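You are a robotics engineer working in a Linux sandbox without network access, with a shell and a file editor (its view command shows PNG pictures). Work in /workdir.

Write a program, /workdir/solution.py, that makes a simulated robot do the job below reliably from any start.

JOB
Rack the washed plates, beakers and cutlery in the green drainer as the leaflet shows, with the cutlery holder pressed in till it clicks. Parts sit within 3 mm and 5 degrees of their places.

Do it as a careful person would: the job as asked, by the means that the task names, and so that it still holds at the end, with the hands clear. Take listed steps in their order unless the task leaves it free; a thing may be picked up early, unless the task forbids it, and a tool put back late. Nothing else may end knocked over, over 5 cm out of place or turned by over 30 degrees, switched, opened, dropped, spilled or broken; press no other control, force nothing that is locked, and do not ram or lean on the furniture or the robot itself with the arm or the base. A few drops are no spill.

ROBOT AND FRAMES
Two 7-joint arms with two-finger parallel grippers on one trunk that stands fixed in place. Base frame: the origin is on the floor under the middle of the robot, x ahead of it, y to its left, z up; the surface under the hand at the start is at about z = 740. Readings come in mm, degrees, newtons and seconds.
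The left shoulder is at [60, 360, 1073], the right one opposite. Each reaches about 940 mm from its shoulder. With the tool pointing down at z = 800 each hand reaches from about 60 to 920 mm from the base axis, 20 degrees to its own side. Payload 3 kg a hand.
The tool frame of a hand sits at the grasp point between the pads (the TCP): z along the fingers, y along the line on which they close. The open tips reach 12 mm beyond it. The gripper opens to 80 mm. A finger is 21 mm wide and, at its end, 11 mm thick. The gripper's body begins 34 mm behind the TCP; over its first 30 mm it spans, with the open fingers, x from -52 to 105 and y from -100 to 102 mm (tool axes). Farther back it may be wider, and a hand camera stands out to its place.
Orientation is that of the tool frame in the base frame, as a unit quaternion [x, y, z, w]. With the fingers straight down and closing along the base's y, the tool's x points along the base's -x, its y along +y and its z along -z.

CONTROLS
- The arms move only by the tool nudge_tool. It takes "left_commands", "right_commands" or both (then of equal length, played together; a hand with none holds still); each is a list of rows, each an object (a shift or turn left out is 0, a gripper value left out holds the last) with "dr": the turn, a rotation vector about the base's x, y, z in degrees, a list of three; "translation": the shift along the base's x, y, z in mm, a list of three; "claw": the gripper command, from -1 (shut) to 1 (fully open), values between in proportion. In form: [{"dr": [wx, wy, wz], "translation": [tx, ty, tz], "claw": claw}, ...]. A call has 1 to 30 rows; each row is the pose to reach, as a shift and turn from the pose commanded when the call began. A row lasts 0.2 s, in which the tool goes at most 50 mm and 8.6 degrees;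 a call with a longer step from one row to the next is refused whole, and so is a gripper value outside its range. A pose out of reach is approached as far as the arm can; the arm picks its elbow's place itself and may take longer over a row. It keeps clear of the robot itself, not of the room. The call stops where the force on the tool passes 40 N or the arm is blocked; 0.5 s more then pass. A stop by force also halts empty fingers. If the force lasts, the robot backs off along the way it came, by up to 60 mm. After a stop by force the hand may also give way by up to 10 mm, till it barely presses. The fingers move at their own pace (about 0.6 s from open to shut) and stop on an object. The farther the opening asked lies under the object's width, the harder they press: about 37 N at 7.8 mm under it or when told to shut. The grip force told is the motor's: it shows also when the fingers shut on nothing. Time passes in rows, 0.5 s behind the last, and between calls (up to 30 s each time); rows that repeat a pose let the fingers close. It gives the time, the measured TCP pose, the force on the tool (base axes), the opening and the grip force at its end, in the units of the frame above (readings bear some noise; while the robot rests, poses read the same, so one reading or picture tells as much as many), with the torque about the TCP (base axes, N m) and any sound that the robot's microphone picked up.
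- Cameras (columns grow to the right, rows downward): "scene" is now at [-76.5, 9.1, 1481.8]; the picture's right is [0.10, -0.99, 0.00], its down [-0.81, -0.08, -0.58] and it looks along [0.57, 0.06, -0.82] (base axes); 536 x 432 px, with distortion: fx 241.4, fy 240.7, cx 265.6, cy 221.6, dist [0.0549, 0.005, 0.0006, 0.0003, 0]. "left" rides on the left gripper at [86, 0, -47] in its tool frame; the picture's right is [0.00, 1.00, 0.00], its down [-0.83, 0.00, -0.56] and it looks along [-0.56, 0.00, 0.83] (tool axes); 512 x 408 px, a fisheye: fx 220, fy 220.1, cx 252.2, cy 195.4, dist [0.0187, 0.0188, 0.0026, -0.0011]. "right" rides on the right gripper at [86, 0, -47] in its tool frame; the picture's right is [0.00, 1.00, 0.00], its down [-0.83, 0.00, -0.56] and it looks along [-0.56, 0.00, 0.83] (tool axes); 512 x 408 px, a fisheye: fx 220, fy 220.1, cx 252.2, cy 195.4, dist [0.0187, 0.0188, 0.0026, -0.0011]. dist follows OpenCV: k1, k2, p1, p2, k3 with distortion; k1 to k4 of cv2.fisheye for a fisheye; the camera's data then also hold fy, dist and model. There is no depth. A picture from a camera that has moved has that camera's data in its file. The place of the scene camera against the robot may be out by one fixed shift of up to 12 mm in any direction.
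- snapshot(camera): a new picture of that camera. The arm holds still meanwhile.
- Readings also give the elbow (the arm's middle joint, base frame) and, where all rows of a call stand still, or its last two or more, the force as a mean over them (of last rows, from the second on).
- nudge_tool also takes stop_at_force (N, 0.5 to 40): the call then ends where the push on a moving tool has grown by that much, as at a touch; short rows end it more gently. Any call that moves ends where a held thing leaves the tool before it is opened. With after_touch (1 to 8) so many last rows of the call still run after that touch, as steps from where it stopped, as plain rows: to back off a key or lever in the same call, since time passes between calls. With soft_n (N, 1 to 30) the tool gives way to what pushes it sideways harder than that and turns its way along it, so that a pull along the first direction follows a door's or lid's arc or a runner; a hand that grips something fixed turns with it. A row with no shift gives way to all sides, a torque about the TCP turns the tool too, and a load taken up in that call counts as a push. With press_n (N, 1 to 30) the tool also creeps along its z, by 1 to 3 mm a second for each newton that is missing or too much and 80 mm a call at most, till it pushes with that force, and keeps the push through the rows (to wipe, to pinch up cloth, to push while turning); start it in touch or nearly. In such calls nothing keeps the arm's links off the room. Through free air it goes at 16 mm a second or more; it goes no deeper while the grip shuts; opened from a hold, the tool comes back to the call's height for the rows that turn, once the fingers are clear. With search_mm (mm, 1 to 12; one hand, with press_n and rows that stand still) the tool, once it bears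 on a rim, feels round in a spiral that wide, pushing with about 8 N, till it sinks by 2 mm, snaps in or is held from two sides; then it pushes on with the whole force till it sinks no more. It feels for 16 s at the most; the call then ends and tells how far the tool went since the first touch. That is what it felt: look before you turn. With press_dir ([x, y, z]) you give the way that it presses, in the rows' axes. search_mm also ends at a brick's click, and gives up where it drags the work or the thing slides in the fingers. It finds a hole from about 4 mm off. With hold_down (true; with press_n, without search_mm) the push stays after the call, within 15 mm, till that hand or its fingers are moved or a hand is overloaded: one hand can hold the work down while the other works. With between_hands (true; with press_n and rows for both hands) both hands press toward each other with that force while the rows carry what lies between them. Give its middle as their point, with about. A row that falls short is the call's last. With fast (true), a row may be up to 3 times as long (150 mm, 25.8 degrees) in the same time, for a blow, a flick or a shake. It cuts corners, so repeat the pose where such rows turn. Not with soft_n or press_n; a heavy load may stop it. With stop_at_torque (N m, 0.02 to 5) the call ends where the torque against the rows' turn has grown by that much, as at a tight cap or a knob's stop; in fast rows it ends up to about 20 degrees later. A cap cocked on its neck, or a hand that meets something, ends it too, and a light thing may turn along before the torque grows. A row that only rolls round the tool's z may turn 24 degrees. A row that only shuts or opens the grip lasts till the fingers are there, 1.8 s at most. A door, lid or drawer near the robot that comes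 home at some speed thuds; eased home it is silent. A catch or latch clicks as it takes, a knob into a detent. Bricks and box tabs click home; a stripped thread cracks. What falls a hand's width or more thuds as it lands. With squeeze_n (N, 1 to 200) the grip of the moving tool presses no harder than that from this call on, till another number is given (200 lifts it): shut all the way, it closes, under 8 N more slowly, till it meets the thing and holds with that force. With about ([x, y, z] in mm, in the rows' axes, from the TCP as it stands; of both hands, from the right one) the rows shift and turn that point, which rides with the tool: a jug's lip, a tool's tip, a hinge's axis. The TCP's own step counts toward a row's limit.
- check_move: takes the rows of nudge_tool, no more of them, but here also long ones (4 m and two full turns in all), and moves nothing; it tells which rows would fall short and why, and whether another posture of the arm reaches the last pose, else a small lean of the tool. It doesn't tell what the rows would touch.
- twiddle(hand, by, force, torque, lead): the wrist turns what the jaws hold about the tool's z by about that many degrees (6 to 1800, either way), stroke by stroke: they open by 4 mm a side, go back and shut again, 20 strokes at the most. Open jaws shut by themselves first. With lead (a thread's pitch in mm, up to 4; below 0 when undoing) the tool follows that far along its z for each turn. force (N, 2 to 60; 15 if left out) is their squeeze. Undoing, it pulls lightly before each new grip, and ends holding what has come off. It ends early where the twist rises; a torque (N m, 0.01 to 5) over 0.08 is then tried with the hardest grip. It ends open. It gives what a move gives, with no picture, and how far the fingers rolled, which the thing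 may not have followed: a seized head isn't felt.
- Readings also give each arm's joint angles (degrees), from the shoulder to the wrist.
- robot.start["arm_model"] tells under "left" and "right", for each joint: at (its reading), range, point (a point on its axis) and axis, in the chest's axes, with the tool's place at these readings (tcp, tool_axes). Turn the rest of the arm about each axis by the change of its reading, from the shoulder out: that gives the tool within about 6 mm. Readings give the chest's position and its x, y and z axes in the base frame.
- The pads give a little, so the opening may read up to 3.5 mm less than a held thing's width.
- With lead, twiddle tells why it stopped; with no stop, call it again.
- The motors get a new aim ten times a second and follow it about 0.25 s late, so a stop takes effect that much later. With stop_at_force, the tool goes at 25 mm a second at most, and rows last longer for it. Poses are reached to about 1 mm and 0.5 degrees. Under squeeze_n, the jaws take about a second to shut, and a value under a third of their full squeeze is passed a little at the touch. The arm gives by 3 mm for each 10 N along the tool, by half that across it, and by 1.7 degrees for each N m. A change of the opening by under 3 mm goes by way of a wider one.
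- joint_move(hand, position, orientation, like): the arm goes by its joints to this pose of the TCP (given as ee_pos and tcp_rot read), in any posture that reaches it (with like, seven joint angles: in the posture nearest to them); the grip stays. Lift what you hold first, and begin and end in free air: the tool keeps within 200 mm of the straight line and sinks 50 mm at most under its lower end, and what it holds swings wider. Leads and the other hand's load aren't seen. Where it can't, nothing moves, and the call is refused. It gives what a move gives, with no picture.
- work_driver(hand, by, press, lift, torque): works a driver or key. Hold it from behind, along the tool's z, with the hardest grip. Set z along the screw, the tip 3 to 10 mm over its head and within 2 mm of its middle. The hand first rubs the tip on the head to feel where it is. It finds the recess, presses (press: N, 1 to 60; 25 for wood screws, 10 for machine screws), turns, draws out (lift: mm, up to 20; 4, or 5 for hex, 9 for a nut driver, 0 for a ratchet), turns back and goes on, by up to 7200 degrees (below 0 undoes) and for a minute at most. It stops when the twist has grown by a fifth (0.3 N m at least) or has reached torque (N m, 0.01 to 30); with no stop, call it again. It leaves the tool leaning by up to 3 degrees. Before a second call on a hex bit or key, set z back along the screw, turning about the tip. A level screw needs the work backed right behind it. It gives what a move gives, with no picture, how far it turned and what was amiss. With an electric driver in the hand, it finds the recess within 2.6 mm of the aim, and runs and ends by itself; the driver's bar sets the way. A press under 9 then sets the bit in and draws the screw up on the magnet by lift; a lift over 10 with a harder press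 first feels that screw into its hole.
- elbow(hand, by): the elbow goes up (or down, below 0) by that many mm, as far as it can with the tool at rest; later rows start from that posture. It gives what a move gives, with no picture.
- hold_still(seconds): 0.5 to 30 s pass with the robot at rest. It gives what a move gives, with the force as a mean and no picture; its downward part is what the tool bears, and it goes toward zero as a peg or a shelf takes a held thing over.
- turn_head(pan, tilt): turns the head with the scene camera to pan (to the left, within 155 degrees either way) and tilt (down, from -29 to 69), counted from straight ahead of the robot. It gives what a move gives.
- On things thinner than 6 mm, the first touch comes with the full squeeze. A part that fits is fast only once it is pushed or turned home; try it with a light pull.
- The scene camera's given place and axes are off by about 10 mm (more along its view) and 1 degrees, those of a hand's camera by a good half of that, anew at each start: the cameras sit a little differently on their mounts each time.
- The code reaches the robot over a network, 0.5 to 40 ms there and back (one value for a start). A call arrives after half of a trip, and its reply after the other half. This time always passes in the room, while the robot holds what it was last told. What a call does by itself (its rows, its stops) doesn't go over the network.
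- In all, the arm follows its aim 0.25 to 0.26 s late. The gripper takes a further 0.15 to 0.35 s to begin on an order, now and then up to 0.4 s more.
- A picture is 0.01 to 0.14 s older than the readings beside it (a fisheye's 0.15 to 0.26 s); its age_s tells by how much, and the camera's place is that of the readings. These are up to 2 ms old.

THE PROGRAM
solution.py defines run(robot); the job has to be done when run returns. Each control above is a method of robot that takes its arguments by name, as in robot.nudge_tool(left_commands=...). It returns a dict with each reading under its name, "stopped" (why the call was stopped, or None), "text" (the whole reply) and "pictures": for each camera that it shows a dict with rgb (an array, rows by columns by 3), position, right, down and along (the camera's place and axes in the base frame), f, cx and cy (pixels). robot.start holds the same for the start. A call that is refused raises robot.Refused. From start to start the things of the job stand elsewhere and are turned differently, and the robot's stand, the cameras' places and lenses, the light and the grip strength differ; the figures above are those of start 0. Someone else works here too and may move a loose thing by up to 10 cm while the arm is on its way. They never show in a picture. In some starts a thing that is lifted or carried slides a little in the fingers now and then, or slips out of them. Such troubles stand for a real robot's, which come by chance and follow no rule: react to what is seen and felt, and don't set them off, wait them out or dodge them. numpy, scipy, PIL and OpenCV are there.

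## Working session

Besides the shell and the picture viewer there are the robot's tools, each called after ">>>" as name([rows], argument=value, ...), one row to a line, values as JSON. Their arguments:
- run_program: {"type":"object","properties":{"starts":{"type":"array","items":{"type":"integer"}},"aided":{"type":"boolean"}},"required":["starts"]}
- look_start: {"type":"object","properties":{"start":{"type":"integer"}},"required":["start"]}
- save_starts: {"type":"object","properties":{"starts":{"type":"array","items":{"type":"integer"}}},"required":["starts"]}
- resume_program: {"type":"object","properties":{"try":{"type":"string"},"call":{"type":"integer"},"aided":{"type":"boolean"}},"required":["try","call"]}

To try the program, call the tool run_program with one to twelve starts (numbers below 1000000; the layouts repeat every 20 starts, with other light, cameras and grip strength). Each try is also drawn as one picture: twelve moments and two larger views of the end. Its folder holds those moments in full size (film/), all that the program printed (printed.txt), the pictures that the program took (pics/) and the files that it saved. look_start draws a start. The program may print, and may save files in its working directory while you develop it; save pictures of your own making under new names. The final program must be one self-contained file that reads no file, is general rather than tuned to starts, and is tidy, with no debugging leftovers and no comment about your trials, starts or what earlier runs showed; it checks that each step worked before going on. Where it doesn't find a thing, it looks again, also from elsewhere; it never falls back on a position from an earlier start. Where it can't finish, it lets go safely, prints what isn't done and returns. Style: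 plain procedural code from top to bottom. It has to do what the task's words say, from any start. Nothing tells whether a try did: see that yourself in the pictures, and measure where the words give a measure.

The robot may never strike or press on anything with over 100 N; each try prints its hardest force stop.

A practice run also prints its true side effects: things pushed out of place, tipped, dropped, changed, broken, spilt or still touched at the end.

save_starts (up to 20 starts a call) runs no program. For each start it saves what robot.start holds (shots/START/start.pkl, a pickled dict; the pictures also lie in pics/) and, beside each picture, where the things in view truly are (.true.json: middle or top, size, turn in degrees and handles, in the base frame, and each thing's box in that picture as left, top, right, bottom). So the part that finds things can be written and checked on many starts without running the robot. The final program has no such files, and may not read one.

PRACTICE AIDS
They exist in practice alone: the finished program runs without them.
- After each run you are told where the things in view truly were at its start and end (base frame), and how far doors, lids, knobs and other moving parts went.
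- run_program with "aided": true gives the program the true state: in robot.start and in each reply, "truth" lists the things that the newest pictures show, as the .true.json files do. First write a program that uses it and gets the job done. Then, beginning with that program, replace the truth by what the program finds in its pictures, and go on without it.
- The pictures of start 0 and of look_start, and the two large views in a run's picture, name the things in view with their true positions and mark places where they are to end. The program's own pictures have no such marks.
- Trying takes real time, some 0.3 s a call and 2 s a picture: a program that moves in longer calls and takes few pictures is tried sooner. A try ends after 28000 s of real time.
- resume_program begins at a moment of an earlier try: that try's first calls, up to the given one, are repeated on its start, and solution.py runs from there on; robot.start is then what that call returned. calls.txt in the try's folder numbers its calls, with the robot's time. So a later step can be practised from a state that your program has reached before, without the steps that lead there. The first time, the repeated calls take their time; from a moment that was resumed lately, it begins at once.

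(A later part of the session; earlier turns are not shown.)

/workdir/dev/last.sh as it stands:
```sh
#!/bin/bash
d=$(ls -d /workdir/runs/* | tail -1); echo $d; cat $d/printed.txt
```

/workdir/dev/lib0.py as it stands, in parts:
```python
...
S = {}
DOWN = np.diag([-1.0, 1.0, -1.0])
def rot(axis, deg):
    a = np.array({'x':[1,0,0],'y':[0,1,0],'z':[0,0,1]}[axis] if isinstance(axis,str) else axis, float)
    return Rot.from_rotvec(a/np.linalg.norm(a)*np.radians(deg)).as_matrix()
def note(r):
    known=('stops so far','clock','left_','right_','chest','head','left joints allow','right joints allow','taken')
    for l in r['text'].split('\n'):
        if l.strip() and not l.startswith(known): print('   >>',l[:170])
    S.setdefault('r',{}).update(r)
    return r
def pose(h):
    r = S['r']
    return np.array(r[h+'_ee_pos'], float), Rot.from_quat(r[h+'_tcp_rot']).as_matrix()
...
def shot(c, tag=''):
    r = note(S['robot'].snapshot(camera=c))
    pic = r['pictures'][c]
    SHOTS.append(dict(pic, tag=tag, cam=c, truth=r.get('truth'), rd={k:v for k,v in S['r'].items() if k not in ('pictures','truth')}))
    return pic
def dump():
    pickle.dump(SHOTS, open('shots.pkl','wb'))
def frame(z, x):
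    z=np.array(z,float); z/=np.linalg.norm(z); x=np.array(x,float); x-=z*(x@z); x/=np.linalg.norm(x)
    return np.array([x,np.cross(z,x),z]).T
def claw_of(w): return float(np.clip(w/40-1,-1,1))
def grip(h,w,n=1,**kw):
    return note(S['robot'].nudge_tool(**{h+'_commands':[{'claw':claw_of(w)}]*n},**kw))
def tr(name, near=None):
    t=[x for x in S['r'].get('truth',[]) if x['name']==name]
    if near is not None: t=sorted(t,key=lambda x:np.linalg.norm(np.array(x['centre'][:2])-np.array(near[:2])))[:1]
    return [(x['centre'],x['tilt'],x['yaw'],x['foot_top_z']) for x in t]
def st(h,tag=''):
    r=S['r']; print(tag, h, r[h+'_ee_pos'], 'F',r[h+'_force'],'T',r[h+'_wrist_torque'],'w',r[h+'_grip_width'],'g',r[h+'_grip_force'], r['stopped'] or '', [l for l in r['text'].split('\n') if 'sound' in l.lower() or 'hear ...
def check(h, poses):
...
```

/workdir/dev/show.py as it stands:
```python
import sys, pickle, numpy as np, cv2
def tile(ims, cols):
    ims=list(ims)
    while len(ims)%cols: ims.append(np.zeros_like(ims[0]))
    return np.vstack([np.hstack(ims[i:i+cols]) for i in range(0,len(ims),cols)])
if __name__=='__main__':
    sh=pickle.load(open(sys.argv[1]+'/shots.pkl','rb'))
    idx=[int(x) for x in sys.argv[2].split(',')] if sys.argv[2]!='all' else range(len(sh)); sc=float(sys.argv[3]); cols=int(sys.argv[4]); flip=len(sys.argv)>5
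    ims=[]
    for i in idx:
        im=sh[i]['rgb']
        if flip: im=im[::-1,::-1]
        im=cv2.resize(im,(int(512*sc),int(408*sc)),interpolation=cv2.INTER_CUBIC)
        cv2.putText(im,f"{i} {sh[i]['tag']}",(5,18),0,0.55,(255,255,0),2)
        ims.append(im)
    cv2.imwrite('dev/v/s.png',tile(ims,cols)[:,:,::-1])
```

View /workdir/dev/v/s.png

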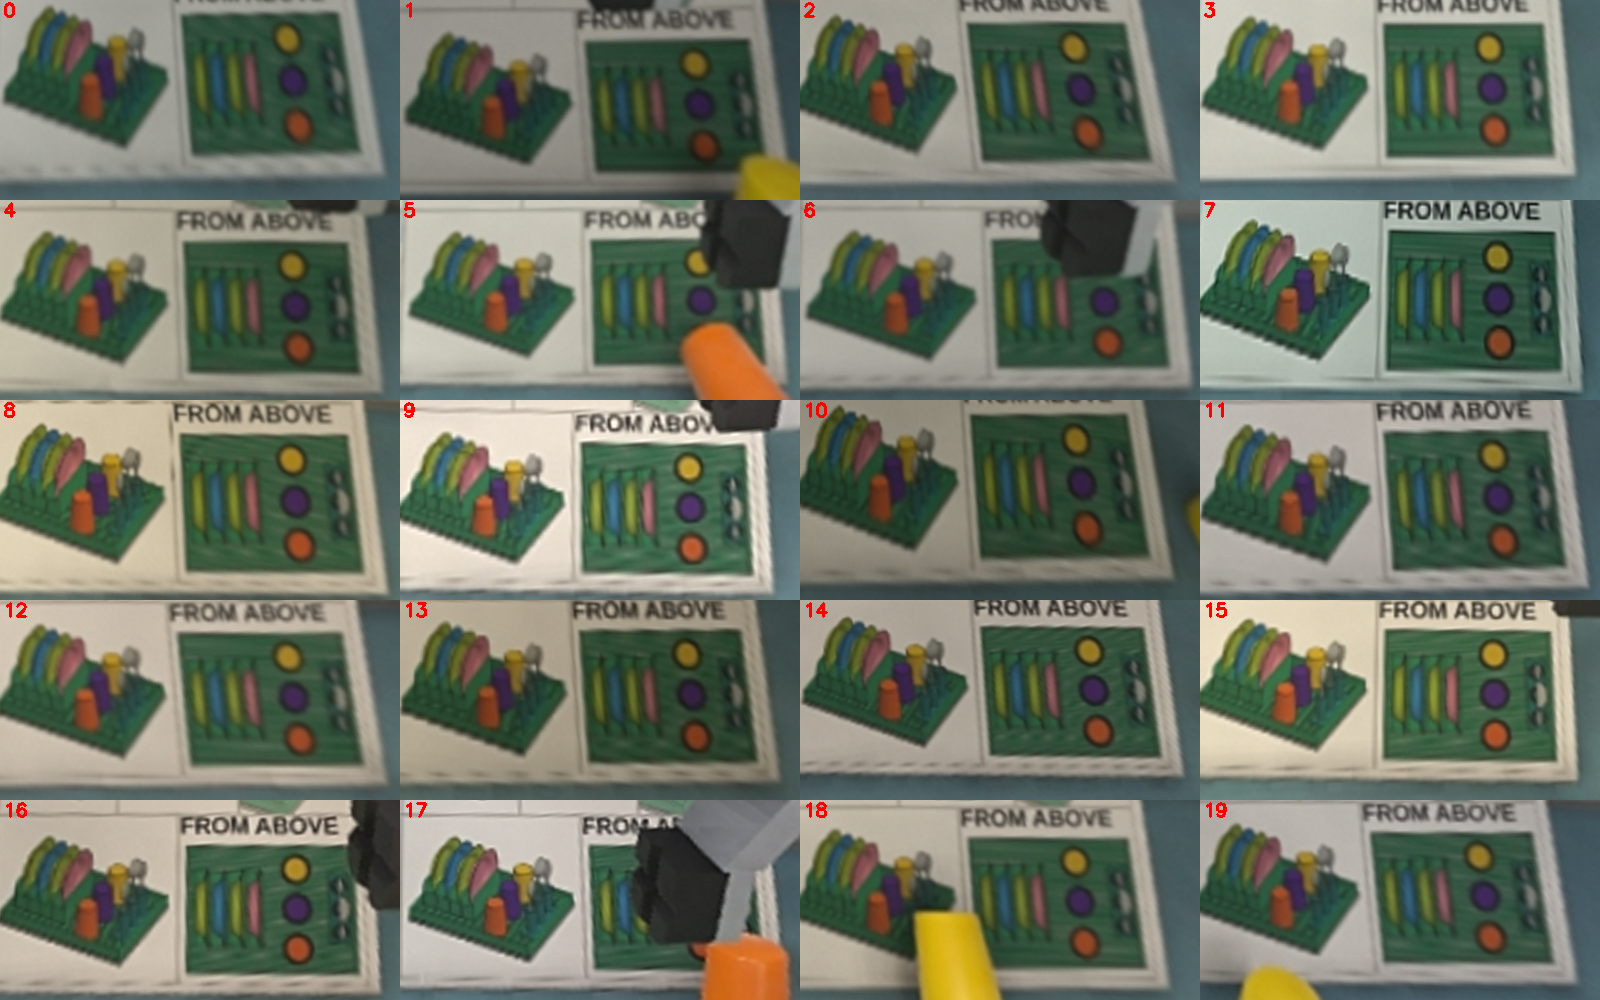

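```bash
cd /workdir
cat >> dev/lib0.py <<'EOF'
def split(R):
    z=R[:,2]; ax=np.cross([0,0,-1],z); s=np.linalg.norm(ax)
    t=ax/(s+1e-12)*np.arctan2(s,-z[2])
    Y=Rot.from_rotvec(-t).as_matrix()@R@DOWN.T
    return t,np.degrees(np.arctan2(Y[1,0],Y[0,0]))
def yaw_in_range(h,p,yaw):
    sg=1 if h=='left' else -1
    mid=np.degrees(np.arctan2(p[1]-360*sg,p[0]-60))-45*sg
    return mid+(yaw-mid+180)%360-180
def path(h,way,step,turn):
    p0,R0=pose(h); t,y=split(R0); keys=[np.r_[p0,t,yaw_in_range(h,p0,y)]]
    for p,R in way:
        t,y=split(R); keys.append(np.r_[p,t,yaw_in_range(h,p,y)])
    keys=np.array(keys); d=np.diff(keys,axis=0)
    cost=np.maximum(np.linalg.norm(d[:,:3],axis=1)/step,np.hypot(np.degrees(np.linalg.norm(d[:,3:6],axis=1)),d[:,6])/turn)+1e-6
    s=np.r_[0,np.cumsum(cost)]; n=int(np.ceil(s[-1]))+(2 if s[-1]>1 else 0)
    v=np.minimum(1,np.minimum(np.arange(n)+1,n-np.arange(n))/2); u=np.cumsum(v)/v.sum()*s[-1]
    k=np.stack([np.interp(u,s,keys[:,j]) for j in range(7)],1)
    return [(q[:3],Rot.from_rotvec(q[3:6]).as_matrix()@rot('z',q[6])@DOWN) for q in k]
def go(h,*way,step=40,turn=7.5,claw=None,hold=0,**kw):
    P=path(h,way,step,turn); P+=[P[-1]]*hold
    n=int(np.ceil(len(P)/np.ceil(len(P)/22)))
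    for i in range(0,len(P),n):
        p0,R0=pose(h)
        rows=[{'translation':list(p-p0),'dr':list(Rot.from_matrix(R@R0.T).as_rotvec(degrees=True))} for p,R in P[i:i+n]]
        if claw is not None:
            for row in rows: row['claw']=claw_of(claw)
        r=note(S['robot'].nudge_tool(**{h+'_commands':rows},**kw))
        if r['stopped']: break
    return r
def exact(h,p,R):
    for _ in range(4):
        q,Q=pose(h)
        if np.linalg.norm(q-p)<.8 and Rot.from_matrix(Q@R.T).magnitude()<.007: break
        go(h,(p,R))
def V(*a): return np.array(a,float)
EOF
cat > dev/t6.py <<'EOF'
def run(robot):
    S['robot']=robot; note(robot.start)
    D=V(405,25,0); h='left'
    go('right',(V(450,-330,1050),DOWN))
    for i,(c,az) in enumerate([((495,295),90),((561,502),90),((315,295),20),((322,549),60)]):
        R=rot('z',az-90)@DOWN; u=R[:,1]; g=V(*c,768)+59*u
        go(h,(g+[0,0,200],R),claw=44); go(h,(g+[0,0,30],R)); exact(h,g+[0,0,25],R); go(h,(g,R),step=10)
        grip(h,0,squeeze_n=15); st(h,'shut')
        go(h,(g+[0,0,60]-10*u,R),(g+[0,0,110]-35*u,R),(g+[0,0,160]-45*u,R),step=15)
        grip(h,0,squeeze_n=200); st(h,'hard'); 
        shot(h,'held'); p,Rn=pose(h); t=tr('small plate',p)[0]; print(t, Rn.T@(t[0]-p))
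        Rp=rot('x',21)@DOWN; ch=V(0,-15.3,60.5)
        slot=D+[0,134.5-34.4*i,843]; top=slot-Rp@ch
        go(h,(V(*p[:2],1060),R),(V(top[0],top[1]+6,1060),Rp))
        go(h,(top+[0,6,80],Rp)); exact(h,top+[0,6,80],Rp); shot(h,'over'); print(tr('small plate',slot))
        go(h,(top+[0,6,55],Rp),(top+[0,0,40],Rp),step=10,stop_at_force=4); st(h,'in')
        go(h,(top+[0,0,-10],Rp),step=5,stop_at_force=3); st(h,'down'); shot(h,'down'); print(tr('small plate',slot))
        grip(h,22); p,_=pose(h); go(h,(p-40*Rp[:,2],Rp),(p+[0,-10,120],Rp)); shot(h,'left'); print(tr('small plate',slot))
    go(h,(V(450,350,1050),DOWN))
    h='right'
    for c,ax,px in [((581,-156,791),V(0,0,1),73),((615,-359,781),V(0,0,1),0),((358,-415,787),V(0,-np.sin(.262),np.cos(.262)),-73)]:
        R=frame(-ax,[0,-1,0]); g=V(*c)+ax*33
        go(h,(g+ax*120,R),claw=70); go(h,(g+ax*40,R)); exact(h,g+ax*35,R); go(h,(g,R),step=10)
        grip(h,0,squeeze_n=200); st(h,'shut')
        R2=frame([0,0,-1],[0,-1,0]); peg=D+[px,-50,0]
        go(h,(g+[0,0,130],R),(peg+[0,0,950],R2)); exact(h,peg+[0,0,920],R2); shot(h,'held'); p,_=pose(h); print(tr('beaker',p),p)
        go(h,(peg+[0,0,835],R2),step=5,stop_at_force=3); st(h,'down')
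        grip(h,58); go(h,(peg+[0,0,960],R2)); shot(h,'left'); print(tr('beaker',peg))
    dump()
EOF
cat dev/lib0.py dev/t6.py > solution.py
```

```text
(no output)
```

>>> run_program(starts=[0], aided=true)

```text
start 0: the program ran to its end; ended at 193 s after 139 calls; force stops 2, the hardest at 47 N; side effects: none; picture: runs/011_start0/film.png
truly, at the start (base frame, mm): small plate middle [315.0, 295.0, 763.0], turned -90.0 degrees; small plate middle [561.0, 502.0, 763.0], turned 109.0 degrees; small plate middle [495.0, 295.0, 763.0], turned -90.0 degrees; small plate middle [322.0, 549.0, 763.0], turned -2.0 degrees; beaker middle [358.0, -415.0, 787.0], turned 136.0 degrees; beaker middle [615.0, -359.0, 781.0], turned 126.0 degrees; beaker middle [581.0, -156.0, 791.0], turned 21.0 degrees; rice spoon middle [390.0, -255.0, 755.0], turned 27.0 degrees; rice spoon middle [333.0, -255.0, 755.0], turned 27.0 degrees; small ladle middle [270.0, -273.0, 761.0], turned 101.0 degrees; cutlery holder middle [465.0, -240.0, 788.0], turned -179.0 degrees; drainer leaflet middle [761.0, 165.0, 873.0], turned -86.0 degrees; dish drainer middle [405.0, 25.0, 794.0], turned -90.0 degrees; long draining board middle [405.0, 90.0, 754.0], turned -90.0 degrees
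truly, at the end (base frame, mm): small plate middle [405.0, 159.0, 895.0], turned 5.0 degrees; small plate middle [405.0, 117.0, 846.0], turned -134.0 degrees; small plate middle [405.0, 148.0, 846.0], turned 58.0 degrees; small plate middle [320.0, 551.0, 763.0], turned 2.0 degrees; beaker middle [330.0, -24.0, 811.0], turned 136.0 degrees; beaker middle [531.0, -227.0, 791.0], turned 124.0 degrees; beaker middle [480.0, -27.0, 811.0], turned 20.0 degrees; rice spoon middle [390.0, -255.0, 755.0], turned 27.0 degrees; rice spoon middle [333.0, -255.0, 755.0], turned 27.0 degrees; small ladle middle [270.0, -273.0, 761.0], turned 100.0 degrees; cutlery holder middle [465.0, -240.0, 788.0], turned -179.0 degrees; dish drainer middle [405.0, 25.0, 794.0], turned -90.0 degrees; long draining board middle [405.0, 90.0, 754.0], turned -90.0 degrees; drainer leaflet middle [761.0, 165.0, 873.0], turned -86.0 degrees
force on the tool changed by as much as was asked; the commanded pose now lies on the row's line, as far along as the tool got
down left [404.6, 48.8, 906.3] F [0.3, 0.3, 0.0] T [-0.01, 0.02, 0.0] w 0.0 g 29.1 stopped in row 11 (left hand): the force on the tool changed by as much as was asked; the commanded pose now lies on the row's line, as far along as the tool got 
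[([405.0, 117.0, 846.0], 102, -133.0, [758.0, 935.0])]
[([405.0, 117.0, 846.0], 102, -133.0, [758.0, 935.0])]
shut right [580.8, -154.8, 824.1] F [0.2, 0.0, -0.3] T [0.0, -0.02, 0.02] w 47.4 g 36.7  
[([478.0, -27.0, 887.0], 0, 21.0, [846.0, 929.0])] [477.6 -25.7 920.3]
   >> stopped in row 19 (right hand): the force on the tool changed by as much as was asked; the commanded pose now lies on the row's line, as far along as the tool got
down right [477.2, -25.5, 844.2] F [-0.2, -0.7, -1.1] T [-0.05, -0.03, 0.01] w 47.3 g 37.1 stopped in row 19 (right hand): the force on the tool changed by as much as was asked; the commanded pose now lies on the row's line, as far along as the tool got 
[([477.0, -27.0, 811.0], 0, 21.0, [770.0, 852.0])]
shut right [614.5, -357.8, 813.5] F [-0.4, -0.4, -0.2] T [-0.01, 0.0, -0.03] w 47.7 g 36.9  
   >> stopped in row 15 (right hand): the held thing left the tool; the commanded pose is now the measured one
[([477.0, -27.0, 811.0], 0, 21.0, [770.0, 852.0])] [403.8 -24.8 920. ]
   >> stopped in row 20 (right hand): the force on the tool changed by as much as was asked; the commanded pose now lies on the row's line, as far along as the tool got
down right [405.1, -24.5, 840.0] F [0.0, 0.4, 0.3] T [0.0, 0.01, 0.02] w 0.1 g 20.1 stopped in row 20 (right hand): the force on the tool changed by as much as was asked; the commanded pose now lies on the row's line, as far along as the tool got 
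[([480.0, -27.0, 811.0], 0, 20.0, [770.0, 852.0])]
shut right [358.5, -423.8, 818.8] F [0.0, 0.2, 0.1] T [-0.01, 0.03, -0.04] w 47.3 g 37.0  
[([333.0, -25.0, 888.0], 0, 135.0, [846.0, 929.0])] [332.4 -25.4 920.3]
   >> stopped in row 20 (right hand): the force on the tool changed by as much as was asked; the commanded pose now lies on the row's line, as far along as the tool got
down right [330.4, -24.0, 843.7] F [-0.8, -0.8, 0.4] T [0.02, -0.01, -0.01] w 47.3 g 37.2 stopped in row 20 (right hand): the force on the tool changed by as much as was asked; the commanded pose now lies on the row's line, as far along as the tool got 
[([330.0, -24.0, 811.0], 0, 136.0, [770.0, 852.0])]
```

```bash
cd /workdir; dev/last.sh | cut -c1-150 | grep -v '>> stopped in row' | head -34; tail -2 $(ls -d runs/* | tail -1)/calls.txt
```

```text
/workdir/runs/011_start0
shut left [495.2, 353.3, 766.9] F [-0.2, -0.9, 1.0] T [-0.08, -0.01, -0.02] w 32.3 g 12.4  
hard left [494.6, 310.6, 928.7] F [0.0, 0.4, 0.3] T [0.0, -0.01, 0.0] w 6.3 g 37.0  
([495.0, 291.0, 872.0], 65, -88.0, [798.0, 947.0]) [ -0.58721072 -19.82762555  56.61917033]
[([406.0, 160.0, 925.0], 85, -84.0, [848.0, 1001.0])]
in left [404.9, 158.5, 970.6] F [0.2, -0.5, 0.0] T [0.0, 0.02, 0.02] w 6.3 g 37.5 stopped in row 4 (left hand): the force on the tool changed by as mu
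down left [405.6, 153.1, 908.3] F [0.0, 1.6, 0.4] T [0.25, 0.0, 0.04] w 5.9 g 36.5 stopped in row 16 (left hand): the force on the tool changed by as 
[([406.0, 158.0, 848.0], 88, -72.0, [772.0, 924.0])]
[([405.0, 161.0, 846.0], 86, -60.0, [768.0, 925.0])]
shut left [561.3, 561.7, 769.7] F [0.7, 1.0, 2.3] T [-0.2, 0.03, 0.0] w 30.6 g 12.9  
hard left [560.6, 514.7, 927.6] F [0.6, 0.0, 0.3] T [-0.03, -0.01, -0.02] w 3.1 g 37.2  
([559.0, 503.0, 864.0], 72, 137.0, [770.0, 958.0]) [  2.02890156 -12.07409557  63.51779101]
[([403.0, 135.0, 922.0], 93, -171.0, [827.0, 1017.0])]
in left [405.1, 117.2, 944.7] F [-0.5, -0.7, 1.2] T [-0.13, 0.0, 0.0] w 3.0 g 37.0  
down left [405.1, 117.6, 943.4] F [-0.4, -3.3, 1.6] T [-0.26, 0.01, 0.02] w 3.4 g 36.7 stopped in row 3 (left hand): the force on the tool changed by 
[([403.0, 128.0, 880.0], 92, -175.0, [785.0, 974.0])]
[([405.0, 127.0, 845.0], 86, 163.0, [755.0, 935.0])]
shut left [370.7, 316.0, 769.0] F [0.4, -0.3, 2.4] T [-0.1, 0.22, 0.03] w 31.2 g 13.3  
hard left [328.7, 300.8, 927.0] F [0.3, -0.3, -0.5] T [0.01, 0.03, -0.01] w 2.2 g 37.1  
([320.0, 298.0, 851.0], 74, -75.0, [755.0, 948.0]) [ 0.44814122 -9.76800296 75.92045368]
[([405.0, 117.0, 846.0], 102, -132.0, [758.0, 935.0])]
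in left [404.5, 86.5, 955.2] F [0.7, 2.7, 1.9] T [0.41, -0.01, -0.05] w 6.8 g 37.2 stopped in row 7 (left hand): the force on the tool changed by as m
down left [404.7, 85.4, 954.6] F [0.6, 2.2, 3.0] T [0.41, 0.06, 0.03] w 7.2 g 37.4 stopped in row 3 (left hand): the force on the tool changed by as m
[([405.0, 117.0, 846.0], 102, -132.0, [758.0, 935.0])]
[([405.0, 117.0, 846.0], 102, -133.0, [758.0, 935.0])]
shut left [351.9, 599.4, 769.1] F [0.6, 0.8, 3.6] T [-0.29, 0.2, -0.06] w 30.4 g 13.2  
hard left [341.0, 583.0, 846.1] F [0.0, -0.2, 0.5] T [-0.01, 0.02, 0.06] w 0.0 g 28.3  
([320.0, 551.0, 763.0], 0, 2.0, [750.0, 776.0]) [  2.28034209 -38.73312314  82.85623218]
[([405.0, 117.0, 846.0], 102, -133.0, [758.0, 935.0])]
in left [405.7, 48.0, 944.8] F [0.4, 0.2, 0.6] T [0.0, 0.02, 0.0] w 0.0 g 28.8  
down left [404.6, 48.8, 906.3] F [0.3, 0.3, 0.0] T [-0.01, 0.02, 0.0] w 0.0 g 29.1 stopped in row 11 (left hand): the force on the tool changed by as 
[([405.0, 117.0, 846.0], 102, -133.0, [758.0, 935.0])]
[([405.0, 117.0, 846.0], 102, -133.0, [758.0, 935.0])]
shut right [580.8, -154.8, 824.1] F [0.2, 0.0, -0.3] T [0.0, -0.02, 0.02] w 47.4 g 36.7  
138 193.4 s nudge_tool
139 193.5 s snapshot
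```

```bash
cd /workdir; python3 dev/show.py runs/011_start0 0,4,8,1,5,9,3,7,11 1.0 3
```

```text
(no output)
```

View /workdir/dev/v/s.png

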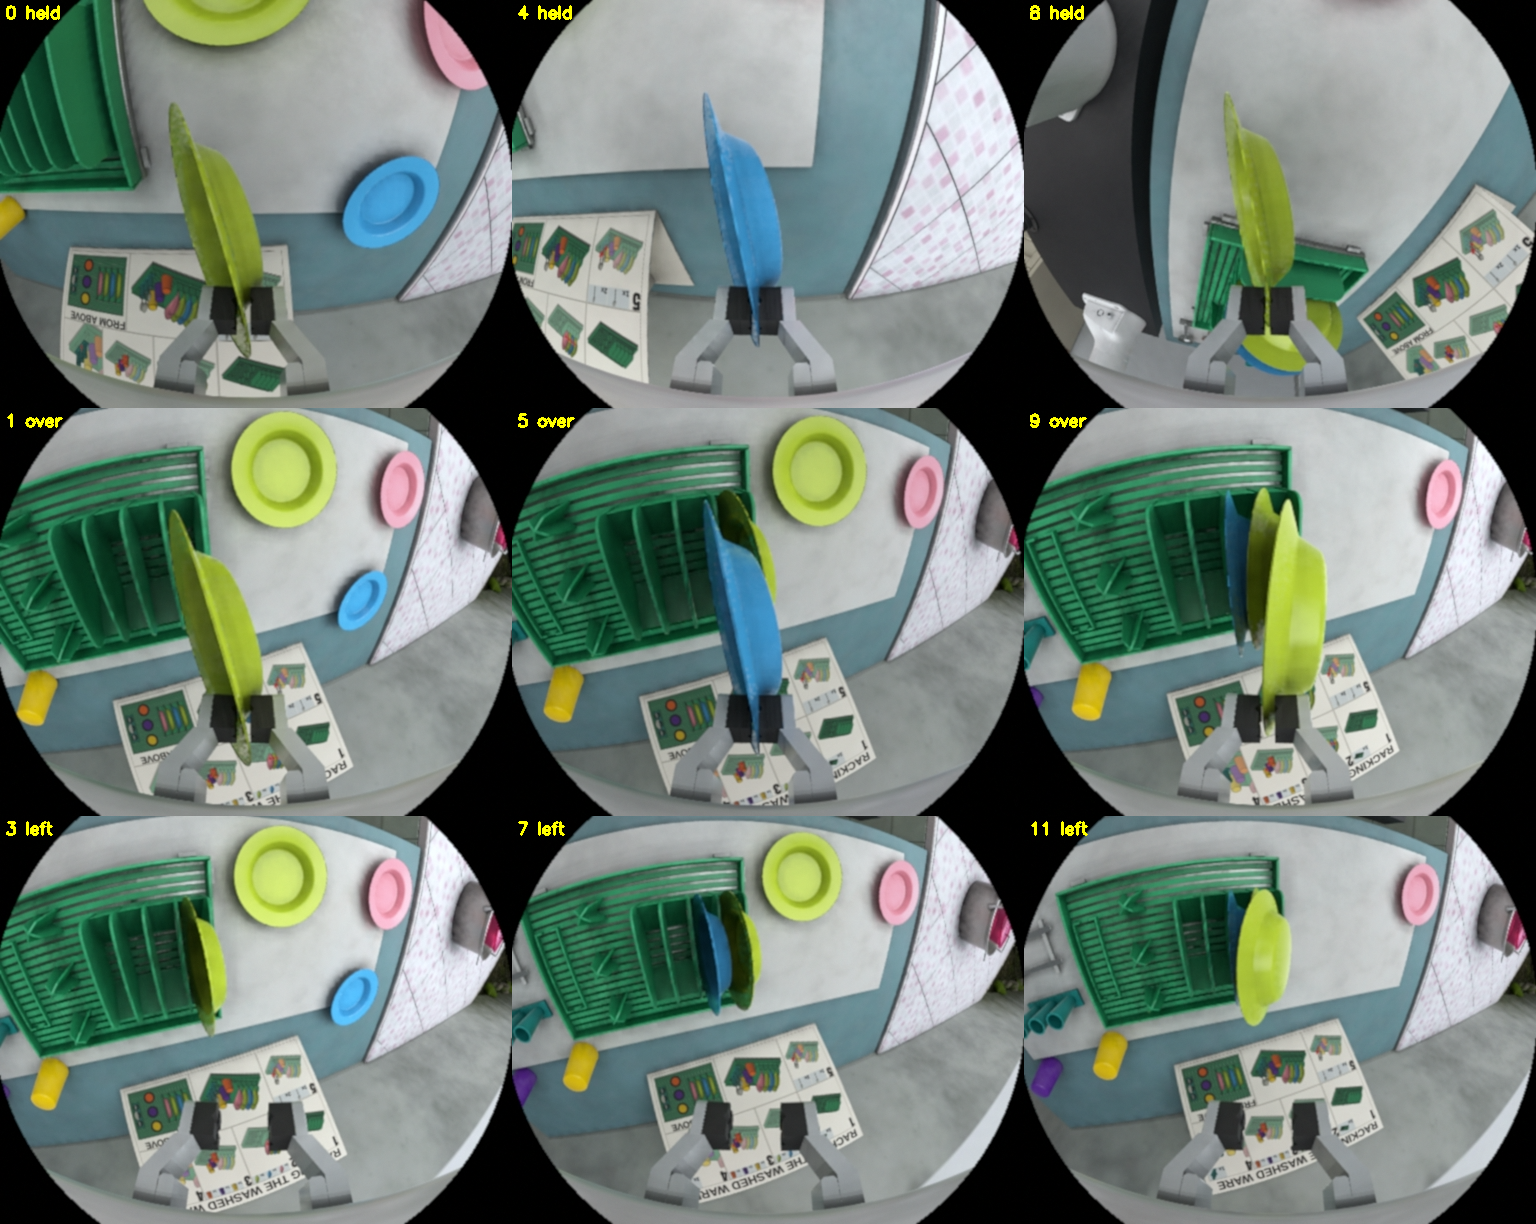

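```bash
cd /workdir
cat > dev/t7.py <<'EOF'
def run(robot):
    S['robot']=robot; note(robot.start)
    D=V(405,25,0); h='right'
    go('left',(V(450,330,1050),DOWN))
    R=frame([0,0,-1],[0,-1,0]); R=rot('z',0.7)@R; g=V(465.3,-240,821)
    go(h,(g+[0,0,150],R),claw=60); go(h,(g+[0,0,30],R)); exact(h,g+[0,0,25],R); go(h,(g,R),step=10); shot(h,'at')
    grip(h,0,squeeze_n=200); st(h,'shut')
    s=D+[0,-132.4,841]
    go(h,(g+[0,0,70],R),(s+[0,-20,60],DOWN)); go(h,(s+[0,0,25],DOWN)); exact(h,s+[0,0,18],DOWN); shot(h,'held'); print(tr('cutlery holder'),pose(h)[0])
    go(h,(s+[0,0,-4],DOWN),step=2,stop_at_force=4); st(h,'down'); shot(h,'down'); print(tr('cutlery holder'))
    r=note(robot.nudge_tool(right_commands=[{}]*5,press_n=25,search_mm=5)); st(h,'press'); shot(h,'pressed'); print(tr('cutlery holder'))
    grip(h,50); go(h,(s+[0,0,100],DOWN)); shot(h,'left'); print(tr('cutlery holder'))
    go(h,(V(450,-450,1000),DOWN))
    for name,c,L,zh,cx in [('rice spoon',(390,-255),150,759,44.5),('rice spoon',(333,-255),150,759,-44.5),('small ladle',(270,-273),185,770,0)]:
        a=V(0,-1,0); n=V(0,0,1); R=frame(-n,-a); back=L/2-22
        g=V(*c,max(zh+2,763.5))
        h='left'
        go(h,(V(*g[:2],1050),R),claw=30); go(h,(g+[0,0,40],R)); exact(h,g+[0,0,20],R); go(h,(g,R),step=4,stop_at_force=3); st(h,'at'); shot(h,'at')
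        grip(h,0,squeeze_n=200); st(h,'shut')
        a=V(0,-1,1)/2**.5; n=V(0,1,1)/2**.5; R1=frame(-n,-a); H=D+[30,-270,900]
        go(h,(g+[0,0,80],R),(H,R1)); exact(h,H,R1); shot(h,'held'); print(tr(name,H),H)
        R2=frame(-a,np.cross(a,n)); b=H+a*(back+4)-n*(3 if L<160 else 8)
        h='right'
        go(h,(b+a*90,R2),claw=45); go(h,(b+a*30,R2)); shot(h,'before'); go(h,(b,R2),step=8); exact(h,b,R2); st(h,'at'); shot(h,'at')
        grip(h,0,squeeze_n=200); st(h,'shut'); st('left','shut')
        grip('left',30); go('left',(H+n*70,R1),step=15); shot('left','given'); shot(h,'taken'); p,Q=pose(h); t=tr(name,p)[0]; print(t,Q.T@(t[0]-p))
        go('left',(V(450,200,1080),DOWN))
        top=D+[cx,-132.4,845+L-18]
        go(h,(top+[0,-60,30],DOWN),(top+[0,0,20],DOWN)); exact(h,top+[0,0,12],DOWN); shot(h,'over'); print(tr(name,top))
        go(h,(top+[0,0,-80],DOWN),step=5,stop_at_force=2); st(h,'down'); shot(h,'down'); print(tr(name,top))
        grip(h,36); go(h,(top+[0,0,10],DOWN),step=15); shot(h,'left'); print(tr(name,top))
        go(h,(V(450,-480,1050),DOWN))
    dump()
EOF
cat dev/lib0.py dev/t7.py | sed "s/, r\['stopped'\] or ''/, (r['stopped'] or '')[:20]/; s/l\[:170\]/l[:110]/" > solution.py
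```

```text
(no output)
```

>>> run_program(starts=[0], aided=true)

```text
start 0: the program crashed; ended at 44 s after 31 calls; force stops 0; side effects: none; picture: runs/012_start0/film.png
truly, at the start (base frame, mm): small plate middle [315.0, 295.0, 763.0], turned -90.0 degrees; small plate middle [561.0, 502.0, 763.0], turned 109.0 degrees; small plate middle [495.0, 295.0, 763.0], turned -90.0 degrees; small plate middle [322.0, 549.0, 763.0], turned -2.0 degrees; beaker middle [358.0, -415.0, 787.0], turned 136.0 degrees; beaker middle [615.0, -359.0, 781.0], turned 126.0 degrees; beaker middle [581.0, -156.0, 791.0], turned 21.0 degrees; rice spoon middle [390.0, -255.0, 755.0], turned 27.0 degrees; rice spoon middle [333.0, -255.0, 755.0], turned 27.0 degrees; small ladle middle [270.0, -273.0, 761.0], turned 101.0 degrees; cutlery holder middle [465.0, -240.0, 788.0], turned -179.0 degrees; drainer leaflet middle [761.0, 165.0, 873.0], turned -86.0 degrees; dish drainer middle [405.0, 25.0, 794.0], turned -90.0 degrees; long draining board middle [405.0, 90.0, 754.0], turned -90.0 degrees
truly, at the end (base frame, mm): small plate middle [315.0, 295.0, 763.0], turned -90.0 degrees; small plate middle [561.0, 502.0, 763.0], turned 109.0 degrees; small plate middle [495.0, 295.0, 763.0], turned -90.0 degrees; small plate middle [322.0, 549.0, 763.0], turned -2.0 degrees; beaker middle [358.0, -415.0, 787.0], turned 136.0 degrees; beaker middle [615.0, -359.0, 781.0], turned 126.0 degrees; beaker middle [581.0, -156.0, 791.0], turned 21.0 degrees; rice spoon middle [390.0, -255.0, 755.0], turned 26.0 degrees; rice spoon middle [333.0, -255.0, 755.0], turned 26.0 degrees; small ladle middle [270.0, -273.0, 761.0], turned 100.0 degrees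; cutlery holder middle [405.0, -106.0, 808.0], turned 90.0 degrees; dish drainer middle [405.0, 25.0, 794.0], turned -90.0 degrees; long draining board middle [405.0, 90.0, 754.0], turned -90.0 degrees
  >> stopped in row 9 (right hand): the force on the tool changed by as much as was asked; the commanded pose now l
down right [405.1, -107.8, 846.0] F [0.7, 0.6, -2.4] T [0.03, -0.03, -0.05] w 31.2 g 37.1 stopped in row 9 (ri 
[([405.0, -108.0, 813.0], 1, 90.0, [775.0, 851.0])]
   >> the right tool went since the first touch: [0.4, 2.9, -6.2]
   >> heard: snap
   >> stopped in row 5 (right hand): it sank and bears again, or is held from two sides; the commanded pose is now t
press right [405.9, -104.9, 839.0] F [-1.3, -0.7, 0.9] T [-0.09, -0.06, 0.03] w 31.2 g 37.6 stopped in row 5 (ri ['heard: snap']
[([405.0, -106.0, 808.0], 2, 90.0, [770.0, 846.0])]
[([405.0, -106.0, 808.0], 2, 90.0, [770.0, 846.0])]
   >> left hand out of reach, approached as far as the arm can: row 16 (row 16: the arm would meet the other arm; sh
   >> left hand out of reach, approached as far as the arm can: row 2 (row 2: the arm would meet the other arm; shor
   >> left hand out of reach, approached as far as the arm can: row 1 (row 1: the arm would meet the other arm; shor
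   >> left hand out of reach, approached as far as the arm can: row 1 (row 1: the arm would meet the other arm; shor
   >> left hand out of reach, approached as far as the arm can: row 1 (row 1: the arm would meet the other arm; shor
   >> left hand out of reach, approached as far as the arm can: row 1 (row 1: the arm would meet the other arm; shor
   >> left hand out of reach, approached as far as the arm can: row 3 (row 3: the arm would meet the other arm; shor
Traceback (most recent call last):
  File "solution.py", line 118, in run
    go(h,(V(*g[:2],1050),R),claw=30); go(h,(g+[0,0,40],R)); exact(h,g+[0,0,20],R); go(h,(g,R),step=4,stop_at_force=3); st(h,'at'); shot(h,'at')
                                                                                   ~~^^^^^^^^^^^^^^^^^^^^^^^^^^^^^^^^
  File "solution.py", line 92, in go
    r=note(S['robot'].nudge_tool(**{h+'_commands':rows},**kw))
           ~~~~~~~~~~~~~~~~~~~~~^^^^^^^^^^^^^^^^^^^^^^^^^^^^^
Refused: row 1 steps farther than a row can; nothing moved
```

```bash
cd /workdir; dev/last.sh | cut -c1-170 | head -48
```

```text
/workdir/runs/012_start0
shut right [465.2, -239.3, 820.7] F [0.2, -0.8, -0.4] T [0.0, 0.01, 0.02] w 31.2 g 36.9  
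[([404.0, -107.0, 826.0], 1, 90.0, [788.0, 864.0])] [ 404.8 -107.5  858.8]
   >> stopped in row 9 (right hand): the force on the tool changed by as much as was asked; the commanded pose now l
down right [405.1, -107.8, 846.0] F [0.7, 0.6, -2.4] T [0.03, -0.03, -0.05] w 31.2 g 37.1 stopped in row 9 (ri 
[([405.0, -108.0, 813.0], 1, 90.0, [775.0, 851.0])]
   >> the right tool went since the first touch: [0.4, 2.9, -6.2]
   >> heard: snap
   >> stopped in row 5 (right hand): it sank and bears again, or is held from two sides; the commanded pose is now t
press right [405.9, -104.9, 839.0] F [-1.3, -0.7, 0.9] T [-0.09, -0.06, 0.03] w 31.2 g 37.6 stopped in row 5 (ri ['heard: snap']
[([405.0, -106.0, 808.0], 2, 90.0, [770.0, 846.0])]
[([405.0, -106.0, 808.0], 2, 90.0, [770.0, 846.0])]
   >> left hand out of reach, approached as far as the arm can: row 16 (row 16: the arm would meet the other arm; sh
   >> left hand out of reach, approached as far as the arm can: row 2 (row 2: the arm would meet the other arm; shor
   >> left hand out of reach, approached as far as the arm can: row 1 (row 1: the arm would meet the other arm; shor
   >> left hand out of reach, approached as far as the arm can: row 1 (row 1: the arm would meet the other arm; shor
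   >> left hand out of reach, approached as far as the arm can: row 1 (row 1: the arm would meet the other arm; shor
   >> left hand out of reach, approached as far as the arm can: row 1 (row 1: the arm would meet the other arm; shor
   >> left hand out of reach, approached as far as the arm can: row 3 (row 3: the arm would meet the other arm; shor
Traceback (most recent call last):
  File "solution.py", line 118, in run
    go(h,(V(*g[:2],1050),R),claw=30); go(h,(g+[0,0,40],R)); exact(h,g+[0,0,20],R); go(h,(g,R),step=4,stop_at_force=3); st(h,'at'); shot(h,'at')
                                                                                   ~~^^^^^^^^^^^^^^^^^^^^^^^^^^^^^^^^
  File "solution.py", line 92, in go
    r=note(S['robot'].nudge_tool(**{h+'_commands':rows},**kw))
           ~~~~~~~~~~~~~~~~~~~~~^^^^^^^^^^^^^^^^^^^^^^^^^^^^^
Refused: row 1 steps farther than a row can; nothing moved
```

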